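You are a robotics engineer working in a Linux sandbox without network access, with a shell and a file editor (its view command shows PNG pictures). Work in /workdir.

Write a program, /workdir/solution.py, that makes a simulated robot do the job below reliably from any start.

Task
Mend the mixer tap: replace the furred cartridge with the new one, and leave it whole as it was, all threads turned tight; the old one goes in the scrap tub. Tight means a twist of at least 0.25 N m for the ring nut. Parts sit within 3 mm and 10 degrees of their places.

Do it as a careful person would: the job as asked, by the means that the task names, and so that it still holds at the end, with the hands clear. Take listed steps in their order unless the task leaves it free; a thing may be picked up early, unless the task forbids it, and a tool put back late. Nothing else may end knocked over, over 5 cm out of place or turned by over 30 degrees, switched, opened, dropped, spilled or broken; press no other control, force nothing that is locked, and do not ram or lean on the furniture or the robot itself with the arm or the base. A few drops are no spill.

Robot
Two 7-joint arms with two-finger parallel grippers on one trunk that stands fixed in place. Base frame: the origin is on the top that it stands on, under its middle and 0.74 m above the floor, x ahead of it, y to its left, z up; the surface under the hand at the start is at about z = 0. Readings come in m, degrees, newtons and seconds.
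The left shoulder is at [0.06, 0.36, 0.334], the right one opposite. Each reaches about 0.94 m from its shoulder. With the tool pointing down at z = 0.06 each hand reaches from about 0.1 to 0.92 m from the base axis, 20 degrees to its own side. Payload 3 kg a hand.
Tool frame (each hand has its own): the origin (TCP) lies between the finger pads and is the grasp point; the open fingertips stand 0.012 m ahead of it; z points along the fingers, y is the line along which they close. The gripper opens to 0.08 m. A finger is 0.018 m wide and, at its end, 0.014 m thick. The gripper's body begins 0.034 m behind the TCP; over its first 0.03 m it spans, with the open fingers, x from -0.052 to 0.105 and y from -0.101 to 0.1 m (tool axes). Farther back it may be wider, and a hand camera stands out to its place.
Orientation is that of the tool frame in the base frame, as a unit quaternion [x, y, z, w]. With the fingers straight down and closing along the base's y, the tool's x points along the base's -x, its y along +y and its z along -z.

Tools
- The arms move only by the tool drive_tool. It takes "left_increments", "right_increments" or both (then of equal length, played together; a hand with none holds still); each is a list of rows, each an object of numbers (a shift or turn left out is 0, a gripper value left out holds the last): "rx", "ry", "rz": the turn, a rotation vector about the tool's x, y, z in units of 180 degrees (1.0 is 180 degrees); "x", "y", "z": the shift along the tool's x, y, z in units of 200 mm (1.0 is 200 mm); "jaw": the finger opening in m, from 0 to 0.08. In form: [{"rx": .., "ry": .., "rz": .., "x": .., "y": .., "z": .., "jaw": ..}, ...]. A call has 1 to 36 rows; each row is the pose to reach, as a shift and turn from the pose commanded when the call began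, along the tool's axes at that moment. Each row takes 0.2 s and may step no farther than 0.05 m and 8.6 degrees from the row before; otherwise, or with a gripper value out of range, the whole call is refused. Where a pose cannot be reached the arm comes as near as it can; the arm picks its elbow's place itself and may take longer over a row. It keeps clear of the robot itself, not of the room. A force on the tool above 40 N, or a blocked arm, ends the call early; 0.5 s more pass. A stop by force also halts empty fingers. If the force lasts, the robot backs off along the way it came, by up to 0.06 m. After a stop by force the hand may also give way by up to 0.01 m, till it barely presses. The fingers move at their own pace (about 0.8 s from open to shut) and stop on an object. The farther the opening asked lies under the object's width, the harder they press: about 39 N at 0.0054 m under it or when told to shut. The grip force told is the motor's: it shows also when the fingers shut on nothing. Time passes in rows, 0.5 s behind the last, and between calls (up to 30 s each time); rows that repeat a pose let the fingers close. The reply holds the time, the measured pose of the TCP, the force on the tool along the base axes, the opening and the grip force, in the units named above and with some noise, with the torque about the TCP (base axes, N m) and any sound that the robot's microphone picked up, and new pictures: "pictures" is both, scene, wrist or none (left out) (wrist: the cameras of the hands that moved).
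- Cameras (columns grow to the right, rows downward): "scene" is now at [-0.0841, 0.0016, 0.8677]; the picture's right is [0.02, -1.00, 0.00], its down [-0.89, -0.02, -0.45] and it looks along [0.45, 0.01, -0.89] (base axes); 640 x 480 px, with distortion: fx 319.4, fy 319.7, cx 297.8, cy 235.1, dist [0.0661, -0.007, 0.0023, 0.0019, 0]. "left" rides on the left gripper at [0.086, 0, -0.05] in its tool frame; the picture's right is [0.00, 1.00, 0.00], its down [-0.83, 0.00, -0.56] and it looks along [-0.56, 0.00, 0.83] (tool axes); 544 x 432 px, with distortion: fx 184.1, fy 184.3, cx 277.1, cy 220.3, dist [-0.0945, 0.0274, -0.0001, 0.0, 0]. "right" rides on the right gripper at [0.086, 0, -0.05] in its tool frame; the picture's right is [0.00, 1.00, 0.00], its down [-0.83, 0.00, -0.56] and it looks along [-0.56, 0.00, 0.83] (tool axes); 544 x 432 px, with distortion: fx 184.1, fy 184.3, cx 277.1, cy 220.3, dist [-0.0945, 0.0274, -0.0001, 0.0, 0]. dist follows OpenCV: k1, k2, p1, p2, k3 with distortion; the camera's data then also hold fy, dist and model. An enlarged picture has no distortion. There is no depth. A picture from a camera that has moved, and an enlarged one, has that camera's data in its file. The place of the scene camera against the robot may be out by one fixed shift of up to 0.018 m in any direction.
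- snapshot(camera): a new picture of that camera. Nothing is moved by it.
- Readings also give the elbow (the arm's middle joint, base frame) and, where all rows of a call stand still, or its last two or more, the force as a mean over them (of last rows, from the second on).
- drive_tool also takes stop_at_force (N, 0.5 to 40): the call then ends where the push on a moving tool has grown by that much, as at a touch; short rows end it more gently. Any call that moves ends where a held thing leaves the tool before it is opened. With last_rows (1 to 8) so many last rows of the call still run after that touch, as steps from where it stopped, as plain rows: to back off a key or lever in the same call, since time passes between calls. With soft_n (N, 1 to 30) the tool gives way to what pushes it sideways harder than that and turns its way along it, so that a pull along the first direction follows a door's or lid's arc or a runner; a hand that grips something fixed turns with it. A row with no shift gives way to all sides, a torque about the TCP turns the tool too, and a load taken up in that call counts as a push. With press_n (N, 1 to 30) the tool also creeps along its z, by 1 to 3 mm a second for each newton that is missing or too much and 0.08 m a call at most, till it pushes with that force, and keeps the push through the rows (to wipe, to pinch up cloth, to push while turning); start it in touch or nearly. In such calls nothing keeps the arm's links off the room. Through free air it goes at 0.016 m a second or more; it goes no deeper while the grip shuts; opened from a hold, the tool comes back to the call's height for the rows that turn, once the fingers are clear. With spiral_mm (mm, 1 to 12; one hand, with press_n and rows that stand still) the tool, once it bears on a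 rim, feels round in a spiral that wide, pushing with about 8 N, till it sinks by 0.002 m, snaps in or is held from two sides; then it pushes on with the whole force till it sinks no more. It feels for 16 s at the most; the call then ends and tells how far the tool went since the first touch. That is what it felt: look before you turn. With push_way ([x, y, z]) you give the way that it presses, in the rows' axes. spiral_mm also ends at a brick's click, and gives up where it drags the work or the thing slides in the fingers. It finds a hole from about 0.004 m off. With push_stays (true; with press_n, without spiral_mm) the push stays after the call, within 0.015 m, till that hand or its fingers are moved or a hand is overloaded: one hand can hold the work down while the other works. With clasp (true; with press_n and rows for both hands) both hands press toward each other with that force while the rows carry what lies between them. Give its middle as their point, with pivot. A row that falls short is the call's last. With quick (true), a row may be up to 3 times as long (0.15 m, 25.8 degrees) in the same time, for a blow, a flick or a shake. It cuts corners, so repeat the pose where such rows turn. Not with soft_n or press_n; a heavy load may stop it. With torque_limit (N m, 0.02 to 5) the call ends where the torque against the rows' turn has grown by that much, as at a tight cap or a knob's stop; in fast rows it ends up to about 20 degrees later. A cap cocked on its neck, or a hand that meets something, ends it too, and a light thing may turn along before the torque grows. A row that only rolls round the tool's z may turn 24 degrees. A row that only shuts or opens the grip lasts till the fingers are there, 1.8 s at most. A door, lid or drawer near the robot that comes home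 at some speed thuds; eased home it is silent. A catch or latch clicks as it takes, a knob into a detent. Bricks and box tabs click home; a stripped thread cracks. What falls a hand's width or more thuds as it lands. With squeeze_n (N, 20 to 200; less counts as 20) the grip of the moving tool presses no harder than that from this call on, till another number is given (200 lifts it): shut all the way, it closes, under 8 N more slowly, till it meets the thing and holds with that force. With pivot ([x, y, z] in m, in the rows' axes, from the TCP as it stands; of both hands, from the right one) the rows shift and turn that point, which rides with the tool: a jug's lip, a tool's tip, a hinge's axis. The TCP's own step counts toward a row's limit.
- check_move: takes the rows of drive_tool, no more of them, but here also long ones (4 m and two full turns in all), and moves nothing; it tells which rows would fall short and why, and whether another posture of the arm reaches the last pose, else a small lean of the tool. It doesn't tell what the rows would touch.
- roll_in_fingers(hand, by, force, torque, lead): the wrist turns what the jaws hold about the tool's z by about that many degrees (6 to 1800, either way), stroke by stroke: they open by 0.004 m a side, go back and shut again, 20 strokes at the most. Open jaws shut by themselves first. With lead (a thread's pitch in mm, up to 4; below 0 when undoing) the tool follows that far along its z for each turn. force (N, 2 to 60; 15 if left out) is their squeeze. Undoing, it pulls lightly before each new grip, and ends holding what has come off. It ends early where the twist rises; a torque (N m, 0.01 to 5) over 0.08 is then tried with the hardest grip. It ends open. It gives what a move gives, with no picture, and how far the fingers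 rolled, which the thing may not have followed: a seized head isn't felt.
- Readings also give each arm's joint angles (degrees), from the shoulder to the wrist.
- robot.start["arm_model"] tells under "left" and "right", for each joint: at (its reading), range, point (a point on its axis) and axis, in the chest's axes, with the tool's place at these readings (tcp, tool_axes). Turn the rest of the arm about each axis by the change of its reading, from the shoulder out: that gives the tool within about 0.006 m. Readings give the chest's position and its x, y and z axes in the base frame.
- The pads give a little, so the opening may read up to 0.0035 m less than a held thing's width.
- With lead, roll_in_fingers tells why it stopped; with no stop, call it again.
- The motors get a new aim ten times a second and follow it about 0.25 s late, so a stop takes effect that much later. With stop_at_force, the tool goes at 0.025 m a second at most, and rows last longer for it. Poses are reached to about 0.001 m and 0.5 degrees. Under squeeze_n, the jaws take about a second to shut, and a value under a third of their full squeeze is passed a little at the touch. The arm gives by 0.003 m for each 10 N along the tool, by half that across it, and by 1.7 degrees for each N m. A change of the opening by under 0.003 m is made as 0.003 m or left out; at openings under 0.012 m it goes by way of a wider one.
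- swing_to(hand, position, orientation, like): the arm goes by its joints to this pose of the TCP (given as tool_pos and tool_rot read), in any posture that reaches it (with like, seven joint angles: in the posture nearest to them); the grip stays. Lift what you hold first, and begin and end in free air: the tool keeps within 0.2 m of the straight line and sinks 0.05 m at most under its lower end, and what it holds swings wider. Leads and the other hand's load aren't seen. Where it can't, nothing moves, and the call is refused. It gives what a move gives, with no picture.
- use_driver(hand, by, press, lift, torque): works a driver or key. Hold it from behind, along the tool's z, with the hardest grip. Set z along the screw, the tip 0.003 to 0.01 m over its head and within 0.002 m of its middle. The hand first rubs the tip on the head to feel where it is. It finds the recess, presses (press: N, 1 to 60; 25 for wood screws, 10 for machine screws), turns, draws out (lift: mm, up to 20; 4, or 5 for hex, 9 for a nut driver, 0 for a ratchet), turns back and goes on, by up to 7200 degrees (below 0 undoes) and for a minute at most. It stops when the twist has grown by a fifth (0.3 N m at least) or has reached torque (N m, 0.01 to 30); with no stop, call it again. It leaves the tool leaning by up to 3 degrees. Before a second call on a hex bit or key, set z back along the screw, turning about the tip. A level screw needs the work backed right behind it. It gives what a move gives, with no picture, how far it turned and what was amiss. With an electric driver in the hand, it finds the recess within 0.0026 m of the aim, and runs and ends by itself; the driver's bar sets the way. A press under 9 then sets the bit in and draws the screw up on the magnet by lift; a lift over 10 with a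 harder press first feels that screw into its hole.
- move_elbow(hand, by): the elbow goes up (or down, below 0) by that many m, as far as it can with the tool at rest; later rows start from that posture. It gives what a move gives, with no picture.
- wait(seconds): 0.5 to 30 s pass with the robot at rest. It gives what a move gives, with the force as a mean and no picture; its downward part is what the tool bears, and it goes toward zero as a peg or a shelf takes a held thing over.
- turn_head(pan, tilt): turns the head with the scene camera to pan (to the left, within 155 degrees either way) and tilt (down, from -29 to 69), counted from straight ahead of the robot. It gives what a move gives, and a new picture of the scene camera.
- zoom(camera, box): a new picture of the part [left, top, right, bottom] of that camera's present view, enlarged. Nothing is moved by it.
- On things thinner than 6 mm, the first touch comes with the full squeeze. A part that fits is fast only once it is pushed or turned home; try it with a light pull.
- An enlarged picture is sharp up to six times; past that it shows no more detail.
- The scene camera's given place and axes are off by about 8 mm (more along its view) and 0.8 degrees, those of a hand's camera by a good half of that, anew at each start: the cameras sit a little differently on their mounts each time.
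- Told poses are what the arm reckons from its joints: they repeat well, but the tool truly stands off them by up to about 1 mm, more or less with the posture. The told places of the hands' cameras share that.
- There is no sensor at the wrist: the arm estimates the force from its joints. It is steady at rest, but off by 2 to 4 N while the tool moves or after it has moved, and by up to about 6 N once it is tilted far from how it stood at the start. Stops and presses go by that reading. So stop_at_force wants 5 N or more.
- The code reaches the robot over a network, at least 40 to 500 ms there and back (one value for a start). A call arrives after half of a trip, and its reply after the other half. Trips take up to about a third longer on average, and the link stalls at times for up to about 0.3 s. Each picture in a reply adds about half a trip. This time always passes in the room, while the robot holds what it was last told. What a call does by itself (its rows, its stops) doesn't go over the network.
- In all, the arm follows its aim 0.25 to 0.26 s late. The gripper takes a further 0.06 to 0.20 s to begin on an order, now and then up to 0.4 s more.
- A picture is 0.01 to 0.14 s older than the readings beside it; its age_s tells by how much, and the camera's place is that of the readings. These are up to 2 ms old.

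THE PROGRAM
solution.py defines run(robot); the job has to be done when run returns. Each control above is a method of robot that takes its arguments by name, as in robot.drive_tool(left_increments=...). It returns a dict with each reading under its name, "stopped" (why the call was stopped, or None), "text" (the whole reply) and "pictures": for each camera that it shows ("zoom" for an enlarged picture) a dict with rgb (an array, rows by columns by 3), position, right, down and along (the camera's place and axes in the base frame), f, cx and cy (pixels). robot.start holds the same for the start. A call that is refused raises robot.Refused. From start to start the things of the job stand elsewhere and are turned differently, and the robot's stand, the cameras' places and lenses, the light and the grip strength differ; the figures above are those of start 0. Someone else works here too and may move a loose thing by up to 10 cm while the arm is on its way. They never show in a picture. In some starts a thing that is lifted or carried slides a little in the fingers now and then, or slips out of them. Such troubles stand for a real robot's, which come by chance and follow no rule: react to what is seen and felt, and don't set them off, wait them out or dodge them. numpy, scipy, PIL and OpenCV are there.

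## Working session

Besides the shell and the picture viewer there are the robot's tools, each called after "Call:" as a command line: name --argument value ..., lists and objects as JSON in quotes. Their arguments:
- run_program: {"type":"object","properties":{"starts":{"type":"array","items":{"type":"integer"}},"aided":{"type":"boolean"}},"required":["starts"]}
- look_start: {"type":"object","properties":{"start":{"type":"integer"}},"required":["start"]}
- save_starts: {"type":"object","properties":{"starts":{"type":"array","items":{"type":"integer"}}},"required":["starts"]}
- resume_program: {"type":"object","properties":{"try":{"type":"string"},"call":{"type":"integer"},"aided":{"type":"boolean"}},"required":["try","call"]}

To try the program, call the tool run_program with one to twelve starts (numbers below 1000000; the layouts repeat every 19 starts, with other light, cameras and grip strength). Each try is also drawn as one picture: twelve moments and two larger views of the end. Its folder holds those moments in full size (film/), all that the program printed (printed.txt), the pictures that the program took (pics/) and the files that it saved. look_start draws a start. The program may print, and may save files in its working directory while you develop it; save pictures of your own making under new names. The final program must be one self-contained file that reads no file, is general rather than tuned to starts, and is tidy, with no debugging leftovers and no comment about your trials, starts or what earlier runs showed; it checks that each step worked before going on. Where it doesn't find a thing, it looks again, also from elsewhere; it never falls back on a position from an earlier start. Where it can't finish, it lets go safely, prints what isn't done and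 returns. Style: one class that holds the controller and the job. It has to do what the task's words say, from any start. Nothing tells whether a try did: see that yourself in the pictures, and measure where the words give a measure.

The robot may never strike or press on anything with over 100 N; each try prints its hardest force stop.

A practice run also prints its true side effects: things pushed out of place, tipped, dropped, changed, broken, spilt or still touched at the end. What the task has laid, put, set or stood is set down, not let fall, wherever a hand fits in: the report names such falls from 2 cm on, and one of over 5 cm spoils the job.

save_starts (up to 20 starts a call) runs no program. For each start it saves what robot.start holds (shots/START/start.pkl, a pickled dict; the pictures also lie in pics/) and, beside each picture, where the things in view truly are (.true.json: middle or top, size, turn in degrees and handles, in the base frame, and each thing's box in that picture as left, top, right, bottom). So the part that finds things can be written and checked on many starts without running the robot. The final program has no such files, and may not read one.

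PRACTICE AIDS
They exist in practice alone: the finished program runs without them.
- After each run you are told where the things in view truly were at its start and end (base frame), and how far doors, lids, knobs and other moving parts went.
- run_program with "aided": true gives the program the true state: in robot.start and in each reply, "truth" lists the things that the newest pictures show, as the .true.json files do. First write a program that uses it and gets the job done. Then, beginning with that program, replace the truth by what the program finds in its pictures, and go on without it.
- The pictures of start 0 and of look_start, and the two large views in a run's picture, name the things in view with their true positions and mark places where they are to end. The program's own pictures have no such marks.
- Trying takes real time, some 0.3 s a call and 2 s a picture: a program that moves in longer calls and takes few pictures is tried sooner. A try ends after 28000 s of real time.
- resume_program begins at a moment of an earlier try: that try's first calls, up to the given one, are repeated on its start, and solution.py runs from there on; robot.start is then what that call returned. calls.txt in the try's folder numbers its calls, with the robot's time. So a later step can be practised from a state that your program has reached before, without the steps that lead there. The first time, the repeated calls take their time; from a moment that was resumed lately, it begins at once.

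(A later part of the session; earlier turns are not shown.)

```bash
cd /workdir; ls; ls src dev; wc -l src/*.py; cat src/dev.py
```

```text
dev
pics
runs
shots
solution.py
src
start0
dev:
cal.py
e1.py
e10.py
e11.py
e12.py
e13.py
e2.py
e3.py
e4.py
e5.py
e6.py
e7.py
e8.py
e9.py
ev.sh
f1.py
f2.py
f3.py
f4.py
f5.py
fall.py
g1.py
lg.py
map.py
meas.py
mk.py
mk.sh
mont.py
mounts.pkl
mounts2.pkl
n1.py
n2.py
n3.py
n4.py
p1.py
p2.py
p3.py
p3b.py
p4.py
p5.py
pk.py
plib.py
q.py
r1.py
sh.sh
sv.py
sv2.py
tri.py
xlib.py

src:
aid1.py
aidlib.py
data.py
dev.py
drop.py
see1.py
see2.py
tap.py
tap_v1.py
tap_v2.py
v1.py
x1.py
x2.py
x3.py
x4.py
x5.py
   250 src/aid1.py
   245 src/aidlib.py
    47 src/data.py
   105 src/dev.py
    26 src/drop.py
    62 src/see1.py
   187 src/see2.py
  1478 src/tap.py
  1382 src/tap_v1.py
  1390 src/tap_v2.py
   244 src/v1.py
    33 src/x1.py
    27 src/x2.py
    17 src/x3.py
    16 src/x4.py
    12 src/x5.py
  5521 total

import pickle, time, traceback, builtins
LOG=open('log.txt','w')
def print(*a,**k): builtins.print(*a,file=LOG,flush=True)
np.set_printoptions(precision=4, suppress=True, linewidth=200)
NAMES = {'new cartridge':'new cartridge','furred cartridge':'old cartridge','ring nut':'nut','dome cover':'dome','hot stop ring':'ring','stem adapter':'adapter','mixer handle':'handle','scrap tub':'tub','leaflet':'leaflet'}
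OFF = {'handle':(-.0365,0,.018),'new cartridge':(-.0013,0,.0395),'old cartridge':(-.0013,0,.0395)}
LAST=[None]; CAP=2000
def _wrapfit(f):
    def g(*a,**k):
        r=f(*a,**k); LAST[0]=r[0]; return r
    return g
best_of=_wrapfit(best_of); refine=_wrapfit(refine)
class Dev(TapMender):
    def __init__(self, robot):
        self.truth={}; self.log=[]; self.t=0; self.calls=0; self.seen=[]; self.tag=[]; self.ms=[]
        super().__init__(robot); self.note(robot.start)
    def say(self,*a): print('%6.1f #%d'%(self.t,self.calls),*a,flush=True)
    def note(self, r):
        self.t=r.get('time_s',self.t)
        if r.get('truth'):
            self.seen=[NAMES[t['name']] for t in r['truth']]
            for t in r['truth']: self.truth[NAMES[t['name']]]=t
        elif r.get('pictures'): self.seen=[]
    def ask(self, control, **kw):
        self.calls+=1
        if self.t>CAP: raise Exception('time cap')
        r=super().ask(control, **kw); self.note(r); self.ms.append(self.now['right_moment'][2])
        j=self.now['right_joint angles']; fl=abs(j[0])>100 or abs(j[2])>100
        if fl!=self.flipped: self.flipped=fl; self.say('  POSTURE',fl,control,j,self.tag)
        for k in ('leaflet','tub'):
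            t=self.truth.get(k)
            if t and r.get('truth') and 'centre' in t:
                c=(tuple(t['centre']),t['yaw'])
                if self.fixed.setdefault(k,c)!=c: self.say('  SHIFTED',k,self.fixed[k],c); self.fixed[k]=c
        extra=[x for x in r["text"].split("\n") if not x.startswith(("right joints allow","left joints allow",'left_','right_','chest','head pan','time_s','every row','hardest press','stops so far'))]
        if extra and control not in ('zoom','snapshot','move_elbow','wait'):
            s=' | '.join(e.replace("; the commanded pose now lies on the row's line, as far along as the tool got",'').replace('the force on the tool changed by as much as was asked','force').replace('(right hand)','')[:200] for e in extra)
            if 'unscrew' not in self.tag: self.say('     ',control,s,'z',self.now['right_tool_pos'][2],'F',self.now['right_wrist_force'],'w',self.now['right_gripper_width'])
        return r
    def keep(self,p):
        d={k:p[k] for k in ('camera','focal','middle','dist','table','tool','tap')}
        d.update(png=cv2.imencode('.png',p['rgb'])[1].tobytes(),tag='/'.join(self.tag),t=self.t,call=self.calls,truth={k:self.truth[k] for k in self.seen},where={k:v.copy() for k,v in self.where.items()},held=self.held,grasp=self.grasp,lost=dict(self.lost),on_tap=list(self.on_tap),bare=np.packbits(self.bare))
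        self.log.append(d); return p
    def wide(self): return self.keep(super().wide())
    def close(self,*a): return self.keep(super().close(*a))
    def err(self,name,P):
        s='q %.2f at %s yaw %.1f tilt %.1f'%(LAST[0] or 0,P[:3,3],yaw_of(P),tilt_of(P))
        if name in self.seen:
            t=self.truth[name]; c=apply(P,OFF.get(name,(0,0,PARTS[name]['height']/2)))
            s+=' | err %s yaw %.0f tilt %.0f'%(((c-t['centre'])*1000).round(1),wrap(yaw_of(P)-t['yaw']-90),t['tilt'])
        return s
    def look(self,name,*a):
        ok=super().look(name,*a); self.say('  look',name,self.err(name,self.where[name]) if ok else 'NOT SEEN q %.2f'%LAST[0]); return ok
    def inspect(self,name,point,*a,**k):
        r=super().inspect(name,point,*a,**k); self.say('  inspect',name,point,self.err(name,self.where[name]) if r else 'NOT SEEN q %.2f %s'%(LAST[0] or 0,self.truth.get(name))); return r
    def sift(self,name,regions):
        r=super().sift(name,regions); self.say('  sift',name,[p[:2].round(3).tolist() for p,_ in regions],'->',[(round(quality([q],name,p),2),p[:3,3].round(3).tolist(),round(tilt_of(p))) for p,q in r]); return r
    def lose(self,name):
        if 'seated' not in self.tag: self.say('  LOSE',name,self.tag)
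        super().lose(name)
    def find_on_tap(self,name):
        r=super().find_on_tap(name); self.say('  on tap?',name,self.err(name,self.where[name]) if r else 'NOT SEEN q %.2f %s'%(LAST[0],self.truth.get(name))); return r
    def see_grasp(self):
        G=super().see_grasp(); s='q %.2f seen-grasp %s pitch %.1f'%(LAST[0],((G-self.grasp)[:3,3]*1000).round(1),180-tilt_of(G))
        if self.held in self.seen: s+=' '+self.err(self.held,self.tool()@self.grasp).split('|')[1]
        self.say('  hold',self.held,s); return G
    def check_grasp(self):
        g=self.grasp; r=super().check_grasp()
        if r: self.say('  SLID',((self.grasp-g)[:3,3]*1000).round(1),np.degrees(Rotation.from_matrix(self.grasp[:3,:3]@g[:3,:3].T).as_rotvec()).round(1))
        return r
    def plan_grasp(self,name,s):
        r=super().plan_grasp(name,s); self.say('  grasp',name,np.array(r[:3]),r[3][-1]); return r
    def descend(self,pose,*a):
        r=super().descend(pose,*a); self.say('  descend',r,'over %.1f'%((self.tool()[2,3]-pose[2])*1000),'side',((self.tool()[:2,3]-pose[:2])*1000).round(1),pose); self.goal=pose; return r
    def press(self,h):
        z=self.tool()[2,3]; super().press(h); self.say('  pressed by %.1f of %.1f'%((z-self.tool()[2,3])*1000,(z-h)*1000),self.now['right_wrist_force'])
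    def push_home(self,n): self.say('  PUSH HOME',n,self.snapped); super().push_home(n)
    def tighten(self):
        y=self.at[3]; g=self.now['right_grasp_force']; self.ms=[]; r=super().tighten(); self.say('  tighten by %.0f twist %.2f'%(y-self.at[3],r),self.ms,'grip',g); return r
    def seated(self,name):
        r=super().seated(name); self.say('  SEATED' if r else '  NOT SEATED',name,((self.where[name]-self.seat(name))[:3,3]*1000).round(1) if name in self.where else ''); return r
    def calibrate(self):
        r=super().calibrate(); d=np.linalg.inv(MOUNT)@self.mount
        self.say('  tap',self.where['tap'][:3,3],'yaw %.2f'%yaw_of(self.where['tap']),'mount',(d[:3,3]*1000).round(1),np.degrees(Rotation.from_matrix(d[:3,:3]).as_rotvec()).round(2),'leaflet',self.where['leaflet'][:2,3],round(yaw_of(self.where['leaflet'])),'tub',self.where['tub'][:2,3],r); return r
    def persist(self,step,*a):
        self.say('STEP',step.__name__,*a); self.states.append(dict(call=self.calls,step=(step.__name__,*a),state=pickle.dumps({k:getattr(self,k) for k in STATE})))
        super().persist(step,*a)
    states=[]; flipped=False; fixed={}
STATE=('mount','table','bare','where','lost','on_tap','held','grasp','grasp_seen','at','aim','taken_at')
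def _tagged(n):
    f=getattr(Dev,n)
    def g(self,*a,**k):
        self.tag.append(n)
        try: return f(self,*a,**k)
        finally: self.tag.pop()
    g.__name__=n; setattr(Dev,n,g)
for _n in ('look','inspect','sift','see_grasp','watch','find_on_tap','unscrew','screw','pick','park','insert','seated','calibrate','set_down'): _tagged(_n)
def finish(a,t):
    pickle.dump(a.log,open('log.pkl','wb')); pickle.dump(a.states,open('states.pkl','wb')); print('real %.0f s cpu %.0f s'%(time.time()-t,time.process_time())); builtins.print(open('log.txt').read().split('\n')[-3][:200])
def run(robot):
    a=Dev(robot); t=time.time()
    try: a.mend()
    except Exception: print(traceback.format_exc())
    finally: finish(a,t)
```

```bash
cd /workdir; sed -n 1,520p src/tap.py
```

```text
"""Replaces the cartridge of a mixer tap.

The right arm does the work. Lengths are in m and angles in degrees, save in SHAPES (mm). A place is a 4 x 4 frame;
a part's frame lies in its foot, on its axis, with lug or lever toward -x. A pose of the hand is
[x, y, z, yaw, lean], where lean turns it about the level line along which the fingers close.
"""
from functools import lru_cache

import cv2
import numpy as np
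from scipy import ndimage
from scipy.optimize import least_squares
from scipy.spatial import ConvexHull
from scipy.spatial.transform import Rotation


# ---------------------------------------------------------------- geometry

def frame(position=(0, 0, 0), yaw=0.0, pitch=0.0):
    place = np.eye(4)
    place[:3, :3] = Rotation.from_euler('ZY', [yaw, pitch], degrees=True).as_matrix()
    place[:3, 3] = position
    return place


def nudge(shift, turn):
    place = frame(shift)
    place[:3, :3] = Rotation.from_rotvec(turn).as_matrix()
    return place


def tool_frame(pose):
    return frame(pose[:3], pose[3], 180 + pose[4])


def apply(place, points):
    return np.asarray(points) @ place[:3, :3].T + place[:3, 3]


def within(place, points):
    return (np.asarray(points) - place[:3, 3]) @ place[:3, :3]


def wrap(angle, period=360):
    return (angle + period / 2) % period - period / 2


def yaw_of(place):
    return np.degrees(np.arctan2(-place[0, 1], place[1, 1]))


def tilt_of(place):
    return np.degrees(np.arccos(np.clip(place[2, 2], -1, 1)))


def bearing(position):
    return np.degrees(np.arctan2(position[1] - SHOULDER[1], position[0] - SHOULDER[0]))


def pose_of(place, near=None):
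    """The pose of a tool frame, with its yaw wound to the middle of the wrist's range, or to near."""
    yaw = yaw_of(place)
    along = within(frame(yaw=yaw), place[:3, 2])
    near = bearing(place[:3, 3]) + 58 if near is None else near
    return np.r_[place[:3, 3], near + wrap(yaw - near), np.degrees(np.arctan2(-along[0], -along[2]))]


def raised(pose, by):
    return np.asarray(pose) + [0, 0, by, 0, 0]


def grid(*axes):
    return np.stack(np.meshgrid(*axes, indexing='ij'), -1).reshape(-1, len(axes))


def span(half, step):
    return np.arange(-round(half / step), round(half / step) + 1) * step


def between(start, goals, step, turn):
    """Poses that lead through the goals in even steps."""
    poses = []
    for goal in goals:
        change = np.asarray(goal) - start
        count = max(1, int(np.ceil(max(np.linalg.norm(change[:3]) / step, np.hypot(*change[3:]) / turn) - 1e-6)))
        poses += [start + change * (i + 1) / count for i in range(count)]
        start = poses[-1]
    return poses


def increments(base, poses, jaw=None):
    """Rows for drive_tool that lead from the tool frame base through the poses."""
    rows, last = [], np.zeros(3)
    for pose in poses:
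        step = np.linalg.inv(base) @ tool_frame(pose)
        turn = Rotation.from_matrix(step[:3, :3]).as_rotvec() / np.pi
        around = turn - 2 * turn / max(np.linalg.norm(turn), 1e-9)
        last = min(turn, around, key=lambda option: np.linalg.norm(option - last))
        rows.append(dict(zip(('x', 'y', 'z', 'rx', 'ry', 'rz'), map(float, np.r_[step[:3, 3] / 0.2, last]))))
        if jaw is not None:
            rows[-1]['jaw'] = float(jaw)
    return rows


# ---------------------------------------------------------------- the robot and the things

def lathe(*profile, x=0.0, y=0.0):
    return [(x + r * np.cos(angle), y + r * np.sin(angle), z) for r, z in profile for angle in np.radians(range(0, 360, 10))]


def prism(*profile):
    return [(i * half, j * half, z) for half, z in profile for i in (-1, 1) for j in (-1, 1)]


def slab(half, *profile):
    return [(x, side * half, z) for x, z in profile for side in (-1, 1)]


def cartridge(body, neck):
    return [(body, lathe((17.4, 0), (17.4, 40), (16.7, 41.8))),
            (neck, lathe((12.5, 41.8), (12.5, 56.5), (11.5, 58))),
            (neck, prism((4.5, 58), (4.5, 76.5), (3.5, 79))),
            ('dark', slab(3.5, (-16.5, 31.8), (-20.1, 31.8), (-20.1, 39.5), (-16.5, 39.5)))]


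# Each part is a list of convex solids with their tones; a solid with no tone is a hollow in the others.
SHAPES = {
    'old cartridge': cartridge('furred', 'furred'),
    'new cartridge': cartridge('blue', 'white'),
    'nut': [('brass', lathe((24.3, 0), (24.3, 14.5))),
            (None, lathe((20.6, 0), (20.6, 11.5))), (None, lathe((13, 11.5), (13, 14.5)))],
    'dome': [('chrome', lathe((27.8, 0), (27.9, 26.2), (25, 31.1), (15.4, 34))),
             (None, lathe((25.8, 0), (25.8, 27), (15.3, 34)))],
    'ring': [('red', lathe((12.2, 0), (12.2, 10))),
             (None, lathe((7.85, 0), (6.65, 1.2))), (None, lathe((6.65, 1.2), (6.65, 10)))],
    'adapter': [('white', prism((7.35, 0), (7.35, 11.6))), ('white', prism((7.45, 11.6), (7.45, 13.4), (6.4, 16))),
                (None, prism((4.7, 0), (4.7, 11)))],
    'handle': [('chrome', lathe((23, 0), (23, 28), (20, 31))),
               ('chrome', slab(8, (-19, 30), (-19, 21), (-95, 28), (-95, 35))),
               ('red', lathe((2.5, 31), (2.5, 31.1), x=-8, y=4)), ('blue', lathe((2.5, 31), (2.5, 31.1), x=-8, y=-4)),
               (None, lathe((13, 0), (9, 7)))],
}

# seat: height of the foot on the tap; grip, waist: height over the foot at which it is held, upright and fallen;
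# proud: how far over its seat it may first bear; period: the turn after which it looks the same (0: round);
# sway: the tilt from which it still rights itself.
CARTRIDGE = dict(seat=0.0953, height=0.079, width=0.0238, grip=0.058, waist=0.051, proud=0.004, period=360, sway=13)
PARTS = {
    'old cartridge': CARTRIDGE,
    'new cartridge': CARTRIDGE,
    'nut': dict(seat=0.1268, height=0.0145, width=0.048, grip=0.015, waist=0.007, proud=0.01, period=0, sway=44),
    'dome': dict(seat=0.118, height=0.034, width=0.0548, grip=0.025, waist=0.014, proud=0.006, period=0, sway=32),
    'ring': dict(seat=0.153, height=0.01, width=0.024, grip=0.013, waist=0.005, proud=0.003, period=0, sway=44),
    'adapter': dict(seat=0.163, height=0.016, width=0.0146, grip=0.016, waist=0.008, proud=0.0095, period=90, sway=25),
    'handle': dict(seat=0.156, height=0.031, width=0.0458, grip=0.02, waist=0.003, proud=0.007, period=360, sway=16),
}
COVERS = ['nut', 'dome', 'ring', 'adapter', 'handle']

# The other things, as boxes (x from, x to, y from, y to, bottom, top) in their own frames.
FIXTURES = {
    'tap': [(-0.051, 0.051, -0.066, 0.066, 0, 0.036), (-0.014, 0.014, -0.087, 0.087, 0, 0.03),
            (-0.124, 0, -0.015, 0.015, 0.05, 0.097), (-0.028, 0.028, -0.028, 0.028, 0, 0.118),
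            (-0.022, 0.022, -0.022, 0.022, 0, 0.135)],
    'tub': [(-0.066, -0.058, -0.066, 0.066, 0, 0.04), (0.058, 0.066, -0.066, 0.066, 0, 0.04),
            (-0.066, 0.066, -0.066, -0.058, 0, 0.04), (-0.066, 0.066, 0.058, 0.066, 0, 0.04)],
    'leaflet': [(-0.0965 + 0.0134 * i, 0.1, -0.21, 0.21, 0, 0.0265 * (i + 1)) for i in range(10)],
    'wall': [(0, 1, -2, 2, 0, 2)],
}

SHOULDER, LEFT_SHOULDER = np.array([0.06, -0.36]), np.array([0.06, 0.36])
MOUNT = np.array([[0, -0.8268, -0.5625, 0.0862], [1, 0, 0, 0], [0, -0.5625, 0.8268, -0.05], [0, 0, 0, 1]])
FINGERTIPS = np.array([(-0.009, 0, 0.012), (0.009, 0, 0.012)])
HEELS = np.array([(-0.052, 0, -0.0445), (0.105, 0, -0.043)])
BODY = np.r_[grid(span(0.032, 0.016), np.linspace(-0.101, 0.101, 15), [-0.034]),
             grid(np.linspace(-0.052, 0.105, 12), span(0.025, 0.025), [-0.034]),
             grid([-0.052, 0.052, 0.105], [-0.04, 0.04], [-0.1]), grid([-0.032, 0.032], [-0.101, 0.101], [-0.1]),
             grid(span(0.065, 0.065), span(0.065, 0.065), [-0.14, -0.22, -0.3])]
FOREARM = np.array([(0.16 * np.cos(angle), 0.16 * np.sin(angle), z)
                    for angle in np.radians(range(110, 251, 20)) for z in (0, 0.08)])

CELL = 0.005
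CELLS = grid(0.42 + span(0.38, CELL), span(0.56, CELL), [0]).reshape(153, -1, 3)
OUTLOOKS = [(0.3, -0.22), (0.3, 0.08), (0.44, -0.08), (0.32, 0.26), (0.24, -0.06), (0.5, -0.3), (0.45, 0.24)]

FREE = np.eye(6)
LEVEL = FREE[[0, 1, 5]]
FAINT, FAIR, GOOD, SURE = 0.33, 0.42, 0.52, 0.65


@lru_cache(maxsize=None)
def model(name):
    """A part's solids (sign, planes), its edge points (point, way, the normals on both sides) and toned points."""
    hulls = [(tone, ConvexHull(np.array(solid) / 1000)) for tone, solid in SHAPES[name]]
    solids = [(1 if tone else -1, np.unique(hull.equations.round(7), axis=0)) for tone, hull in hulls]
    edges, spots = [], []
    chance = np.random.default_rng(0)
    for tone, hull in hulls:
        normals, triangles = hull.equations[:, :3], hull.points[hull.simplices]
        for (one, corner), other in np.ndenumerate(hull.neighbors):
            start, end = np.delete(triangles[one], corner, 0)
            mouth = start[2] == end[2] and not 1e-6 < start[2] < PARTS[name]['height'] - 1e-6
            if other > one and normals[one] @ normals[other] < 0.9999 and (tone or mouth):
                length = np.linalg.norm(end - start)
                count = int(length / 0.0015 + chance.random())
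                sides = normals[one], normals[other] if tone else -normals[one]
                edges += [(start + (end - start) * (i + 0.5) / count, (end - start) / length, *sides) for i in range(count)]
        if tone:
            area = np.linalg.norm(np.cross(triangles[:, 1] - triangles[:, 0], triangles[:, 2] - triangles[:, 0]), axis=1)
            picked = triangles[chance.choice(len(area), 120, p=area / area.sum())]
            points = (chance.dirichlet([1, 1, 1], 120)[..., None] * picked).sum(1)
            for planes in (planes for sign, planes in solids if sign < 0):
                points = points[(points @ planes[:, :3].T + planes[:, 3]).max(1) > 0.0003]
            spots.append((tone, points))
    return solids, np.array(edges), spots


@lru_cache(maxsize=None)
def outline(name):
    """Points that trace a part's outside."""
    solids = [np.array(solid) / 1000 for tone, solid in SHAPES[name] if tone]
    return np.concatenate([solid[::3] if len(solid) > 30 else np.linspace(solid, solid[::-1], 4).reshape(-1, 3)
                           for solid in solids])


def centre_of(name, place):
    return apply(place, (0, 0, PARTS[name]['height'] / 2))


def turned(name, place, turn):
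    """The place turned about the part's centre by a rotation vector in degrees."""
    centre = centre_of(name, place)
    return nudge(centre, np.radians(turn)) @ frame(-centre) @ place


def box_round(name, place):
    """An upright box round a part, and its frame."""
    points = apply(place, outline(name))
    middle, sides, yaw = cv2.minAreaRect((points[:, :2] * 1000).astype(np.float32))
    x, y = np.array(sides) / 2000
    return frame(np.r_[middle, 0] / 1000, yaw), (-x, x, -y, y, points[:, 2].min(), points[:, 2].max())


def rests(name, point):
    """The places in which a part can lie still on a level top at a point, grouped by attitude."""
    attitudes = [(0, 0), (90, 0)] if PARTS[name] is CARTRIDGE else [(0, 0), (180, 0), (90, 0)]
    if name == 'handle':
        attitudes = [(0, 0), (-21.5, 0), (178, 0), (90, 99), (90, -99)]
    groups = []
    for pitch, spin in attitudes:
        yaws = range(0, 360 if pitch == 90 else PARTS[name]['period'] or 1, 6 if name == 'handle' else 10)
        places = [frame(yaw=yaw, pitch=pitch) @ frame(yaw=spin) for yaw in yaws]
        lowest = apply(places[0], outline(name))[:, 2].min()
        groups.append([frame(point - np.r_[centre_of(name, place)[:2], lowest]) @ place for place in places])
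    return groups


def squeezed(name, grasp):
    """A part's place in the tool frame once the fingers have squared it, by its sides or its ends, and their opening."""
    axis, by_ends = grasp[:3, 2], abs(grasp[1, 2]) > 0.72
    square = axis * ([0, 1, 0] if by_ends else [1, 0, 1])
    held_at = apply(grasp, (0, 0, PARTS[name]['height'] / 2 if by_ends else PARTS[name]['waist']))
    turn = Rotation.align_vectors([square], [axis])[0].as_rotvec()
    return nudge(held_at * [1, 0, 1], turn) @ frame(-held_at) @ grasp, PARTS[name]['height' if by_ends else 'width']


def landing(name, grasp):
    """How to set a held part down as nearly upright as the hand can lean: the hand's lean and height over the top,
    the quarter turns that the part then still lacks, and a cost. The old cartridge is laid as it comes."""
    leans = np.arange(-33, 72, 3) + np.degrees(np.arctan2(grasp[0, 2], -grasp[2, 2])) % 3
    ups = np.c_[np.sin(np.radians(leans)), 0 * leans, -np.cos(np.radians(leans))]
    heights = -(ups @ np.r_[apply(grasp, outline(name)), FINGERTIPS].T).min(1)
    tilts = np.degrees(np.arccos(np.clip(ups @ grasp[:3, 2], -1, 1)))
    lacking, off = np.round(tilts / 90), abs(wrap(tilts, 90))
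    costs = abs(leans) / 2 + off + 1000 * (heights + ups @ centre_of(name, grasp)) + 300 * lacking * (name != 'old cartridge')
    costs += 1000 * (off > np.where(lacking, 12, PARTS[name]['sway'])) + 1e4 * (heights + (ups @ HEELS.T).min(1) < 0.002)
    best = costs.argmin()
    return leans[best], heights[best], lacking[best], costs[best]


def at_ease(pose):
    """Whether the wrist is within its turn and not cramped against the shoulder."""
    wrist = apply(tool_frame(pose), (0, 0, -0.21))
    return -86 < pose[3] - bearing(pose) < 200 and np.linalg.norm(wrist[:2] - SHOULDER) > 0.29


# ---------------------------------------------------------------- pictures

def as_picture(shot, camera=None):
    if camera is None:
        camera = frame(shot['position'])
        camera[:3, :3] = np.array([shot['right'], shot['down'], shot['along']]).T
    return dict(rgb=shot['rgb'], camera=camera, focal=np.array([shot['f'], shot.get('fy', shot['f'])]),
                middle=np.array([shot['cx'], shot['cy']]), dist=shot.get('dist'))


def project(picture, points):
    seen = within(picture['camera'], points)
    flat = seen[..., :2] / np.maximum(seen[..., 2:], 1e-3)
    if picture['dist'] is not None:
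        square = np.minimum((flat ** 2).sum(-1, keepdims=True), 4)
        flat = flat * (1 + picture['dist'][0] * square + picture['dist'][1] * square ** 2)
    return flat * picture['focal'] + picture['middle']


def scale_at(picture, place):
    """Pixels per m at a place."""
    return picture['focal'][0] / max(within(picture['camera'], place[:3, 3])[2], 0.03)


def sample(image, pixels):
    """The image's values at the pixels; zero outside it."""
    flat = pixels.reshape(-1, 2).clip(-9, 9999).astype(np.float32)
    values = cv2.remap(image, np.pad(flat, ((0, 1024 - len(flat) % 1024), (0, 0))).reshape(-1, 1024, 2), None, cv2.INTER_LINEAR)
    return values.reshape(-1, *image.shape[2:])[:len(flat)].reshape(pixels.shape[:-1] + image.shape[2:])


def ramp(value, zero, one):
    return np.clip((value - zero) / (one - zero), 0, 1).astype(np.float32)


def light_of(picture):
    return np.log(cv2.GaussianBlur(picture['rgb'].astype(np.float32), (0, 0), 0.8) + 8)


def table_colour(picture):
    seen = sample(light_of(picture), project(picture, grid(np.arange(0.12, 0.42, 0.01), span(0.3, 0.01), [0])))
    return np.median(seen[seen[:, 0] > 0], 0)


def tones(picture):
    """How well each pixel fits each tone, judged against the table's colour, which takes out the camera's cast."""
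    if 'tones' not in picture:
        red, green, blue = np.moveaxis(light_of(picture) - picture['table'], -1, 0)
        warm, cool = red - green, blue - red
        neutral = ramp(cool, 0.04, 0.09) * ramp(cool, 0.4, 0.3)
        grain = cv2.blur(abs(green - cv2.GaussianBlur(green, (0, 0), 2)), (3, 3))
        mottle = np.sqrt(cv2.cornerMinEigenVal(cv2.GaussianBlur(green, (0, 0), 1), 13).clip(0))
        picture['tones'] = dict(
            table=ramp(abs(cool), 0.09, 0.04),
            bare=ramp(abs(cool), 0.11, 0.06) * ramp(abs(warm), 0.09, 0.05) * ramp(green, -1.1, -0.8) * ramp(grain, 0.05, 0.025),
            wood=ramp(warm, 0.06, 0.14) * ramp(green - blue, 0.02, 0.08) * ramp(warm, 0.5, 0.35),
            grey=ramp(cool, 0.09, 0.15) * ramp(cool, 0.4, 0.3) * ramp(green, -0.05, -0.25),
            pale=ramp(cool, 0.04, 0.09),
            blue=ramp(cool, 0.25, 0.45),
            red=ramp(warm, 0.35, 0.55),
            dark=ramp(green, -0.5, -0.8),
            brass=ramp(cool, -0.4, -0.6) * ramp(warm, 0.45, 0.3),
            white=ramp(cool - 0.15 * green.clip(None, 0), 0.04, 0.09) * ramp(cool, 0.4, 0.3) * ramp(green, -0.7, -0.45),
            chrome=np.maximum(neutral, 0.4 * ramp(abs(cool), 0.1, 0.05)),
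            furred=ramp(mottle, 0.008, 0.02) * ramp(cv2.blur(warm, (9, 9)), -0.015, 0.015) * ramp(warm, 0.3, 0.2))
    return picture['tones']


def template(name):
    """Where a large thing shows which tone: (tone, points, weight)."""
    def rim(x, y, z):
        return np.r_[grid([-x, x], span(y, y / 4), [z]), grid(span(x, x / 4), [-y, y], [z])]

    def page(ups, acrosses):
        return np.array([(-0.0965 + 0.134 * up, across, 0.265 * up) for up in ups for across in acrosses])

    if name == 'tub':
        return [('grey', rim(0.057, 0.057, 0.035), 0.4), ('grey', rim(0.035, 0.035, 0.02), 0.3), ('table', rim(0.082, 0.082, 0.02), 0.3)]
    if name == 'tap':
        return [('wood', rim(0.043, 0.058, 0.035), 0.5), ('wood', rim(0.03, 0.045, 0.035), 0.3), ('table', rim(0.068, 0.083, 0.02), 0.3)]
    ups = np.linspace(0.1, 0.6, 8)
    return [('pale', np.r_[page([0.03], span(0.2, 0.02)), page(ups, [-0.2, 0.2])], 0.4),
            ('table', np.r_[grid([-0.105], span(0.2, 0.02), [0]), page(ups, [-0.22, 0.22])], 0.4),
            ('pale', page(np.linspace(0.1, 0.9, 6), np.linspace(-0.16, 0.16, 6)), 0.24)]


def spot(picture, name, centre, reach):
    """The best score and place of a large thing's template within reach of a centre."""
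    place = frame(centre)
    coarse = (span(reach[0], 0.012), span(reach[1], 0.012), span(45, 5 if name == 'leaflet' else 15))
    for xs, ys, yaws in (coarse, (span(0.021, 0.003), span(0.021, 0.003), span(9, 1.5))):
        centres, yaws = grid(xs, ys, [0]) + place[:3, 3], yaws + yaw_of(place)
        scores = np.array([sum(weight * sample(tones(picture)[tone], project(picture, centres[:, None] + apply(frame(yaw=yaw), points))).mean(1)
                               for tone, points, weight in template(name)) for yaw in yaws])
        turn, shift = np.unravel_index(scores.argmax(), scores.shape)
        place = frame(centres[shift], yaws[turn])
    return scores.max(), place


def in_sight(picture, name, place, points):
    """Which points of a part, given in its frame, are neither behind a solid of it nor sunk in the tap."""
    eye = within(place, picture['camera'][:3, 3])
    x, y, z = within(picture['tap'], apply(place, points)).T
    clear = (np.hypot(x, y) > 0.0215) | (z > 0.134)
    covered = 0
    for sign, planes in model(name)[0]:
        slope = (eye - points) @ planes[:, :3].T + 1e-12
        cross = -(points @ planes[:, :3].T + planes[:, 3] + sign * 0.00003) / slope
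        covered += sign * (np.where(slope > 0, cross, 1).min(1) - np.where(slope < 0, cross, 0).max(1).clip(0)).clip(0)
    return clear & (covered <= 0)


def contours(picture, name, place):
    """The edge points that a part would show, their pixels and their normals in the picture."""
    eye = within(place, picture['camera'][:3, 3])
    points, ways, one, other = model(name)[1].transpose(1, 0, 2)
    facing = [((eye - points) * normal).sum(1) > 0 for normal in (one, other)]
    shown = (facing[0] != facing[1]) | (facing[0] & ((one * other).sum(1) < 0.93))
    shown[shown] = in_sight(picture, name, place, points[shown])
    pixels = project(picture, apply(place, points[shown]))
    along = project(picture, apply(place, points[shown] + 0.0002 * ways[shown])) - pixels
    return apply(place, points[shown]), pixels, along[:, ::-1] * [1, -1] / (np.linalg.norm(along, axis=1, keepdims=True) + 1e-9)


def edginess(picture, blur, pixels, normals):
    """1 where the picture, blurred by so many pixels, has an edge with that normal; -1 where it has one across it."""
    blur = max(0.9, round(blur, 1))
    if blur not in picture:
        light = cv2.GaussianBlur(np.log(picture['rgb'].astype(np.float32) + 20), (0, 0), blur)
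        light += 1.5 * (light - light.mean(2, keepdims=True))
        dx, dy = (cv2.Sobel(light, -1, *order, scale=blur / 8) for order in ((1, 0), (0, 1)))
        xx, xy, yy = (dx * dx).sum(2), (dx * dy).sum(2), (dy * dy).sum(2)
        strongest = cv2.dilate(xx + yy, np.ones((2 * int(1.5 * blur) + 1,) * 2, np.uint8))
        picture[blur] = np.dstack([xx - yy, 2 * xy]) / (strongest + 0.025 ** 2)[..., None]
    x, y = normals.T
    return (sample(picture[blur], pixels) * np.c_[x * x - y * y, 2 * x * y]).sum(-1)


def tone_fit(picture, name, place, shifts=np.zeros((1, 3))):
    """How well the picture has a part's main tone and all its tones at a place, for each shift of it."""
    fits = {}
    for tone, points in model(name)[2]:
        points = apply(place, points[in_sight(picture, name, place, points)][:30])
        seen = sample(tones(picture)[tone], project(picture, points + shifts[:, None]))
        fits.setdefault(tone, []).append((seen.sum(1) + 1.5) / (len(points) + 3))
    means = [np.mean(fit, 0) for fit in fits.values()]
    return means[0], np.mean(means, 0)


def edge_fit(picture, name, place):
    """The edge points that a part would show, their pixels, and how well the picture has an edge at each."""
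    scale = scale_at(picture, place)
    points, pixels, normals = contours(picture, name, place)
    offsets = span(1, 1 / 3)[:, None, None] * max(0.0004 * scale, 1)
    edges = edginess(picture, 0.0002 * scale, pixels + offsets * normals, normals).max(0).clip(0)
    if name == 'old cartridge':  # its fur drowns its edges, but marks its outline
        one, other = (sample(tones(picture)['furred'], pixels + side * scale * normals) for side in (-0.003, 0.003))
        edges += 0.35 * abs(one - other)
    return points, pixels, edges


def lug_fit(picture, name, place):
    points, _, edges = edge_fit(picture, name, place)
    on_lug = within(place, points)[:, 0] < -0.0178
    return edges[on_lug].sum() / (on_lug.sum() + 3)


def quality(pictures, name, place):
    """How well the pictures show a part at a place, from 0 to about 1."""
    scores = []
    for picture in pictures:
        _, pixels, edges = edge_fit(picture, name, place)
        framed = ((pixels > 0) & (pixels < picture['rgb'].shape[1::-1])).all(1).sum()
        main, overall = np.ravel(tone_fit(picture, name, place))
        scores.append(edges.sum() / max(framed, 0.6 * len(pixels), 1) * 0.6 * (1 + min(overall, 0.9)) * min(0.3 + 2 * main, 1))
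    return np.mean(scores)


def refine(pictures, name, place, freedoms):
    """Draws a part's edges onto those of the pictures along the freedoms (rows of shift and turn): score, place."""
    offsets = span(1, 1 / 12)
    stiffness = np.diag(np.where(freedoms[:, 3:].any(1), 0.004, 0.1) ** 2)
    for reach in (0.003, 0.002, 0.0012, 0.0007, 0.0007):
        centre, rows = centre_of(name, place), []
        for picture in pictures:
            scale = scale_at(picture, place)
            points, pixels, normals = contours(picture, name, place)
            profile = edginess(picture, 0.0002 * scale, pixels + offsets[:, None, None] * normals * reach * scale, normals)
            profile *= np.exp(-offsets ** 2 / 2)[:, None]
            moved = np.array([project(picture, points + 1e-5 * (way[:3] + np.cross(way[3:], points - centre))) for way in freedoms])
            slopes = ((moved - pixels) * normals).sum(-1) / (1e-5 * scale)
            rows.append(np.r_[[offsets[profile.argmax(0)] * reach, profile.max(0).clip(0) ** 2], slopes])
        rows = np.hstack(rows)
        found, trust, slopes, step = rows[0], rows[1], rows[2:], np.zeros(len(freedoms))
        for _ in range(6):
            weight = trust / (1 + ((found - step @ slopes) / (0.35 * reach)) ** 2)
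            step = np.linalg.solve(slopes * weight @ slopes.T + stiffness, slopes * weight @ found)
        shift, turn = np.split(step @ freedoms, 2)
        if not PARTS[name]['period']:
            turn -= place[:3, 2] * (turn @ place[:3, 2])
        place = frame(shift) @ turned(name, place, np.degrees(turn))
    return quality(pictures, name, place), place


def search(pictures, name, places, shifts, freedoms, count=4):
    """The best score and place among the places, each tried at all the shifts."""
    found = []
    for place in places:
        scores = 0
        for picture in pictures:
            points, _, normals = contours(picture, name, place)
            some = slice(None, None, len(points) // 90 + 1)
            pixels = project(picture, points[some] + shifts[:, None])
            scores += edginess(picture, 0.0012 * scale_at(picture, places[0]), pixels, normals[some]).mean(1)
            scores += 0.4 * tone_fit(picture, name, place, shifts)[1]
        for _ in range(3):
            best = scores.argmax()
            found.append((scores[best], frame(shifts[best]) @ place))
            scores[np.linalg.norm(shifts - shifts[best], axis=1) < 0.005] = -9
    found.sort(key=lambda fit: -fit[0])
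    return best_of(refine(pictures, name, place, freedoms) for _, place in found[:count])


def best_of(fits, favourite=None):
    """The fit with the best score; a favourite yields only to a clearly better one."""
    best = max(fits, key=lambda fit: fit[0])
    return favourite if favourite and favourite[0] > best[0] - 0.04 else best


def with_lug(pictures, name, fit):
    """A cartridge's fit, spun about its axis to where the lug shows; any other part's fit as it is."""
    if PARTS[name] is not CARTRIDGE:
        return fit
    freedoms = np.r_[LEVEL, [np.r_[0, 0, 0, fit[1][:3, 2]]]]
    fits = [refine(pictures, name, fit[1] @ frame(yaw=spin), freedoms) for spin in range(0, 360, 15)]
```

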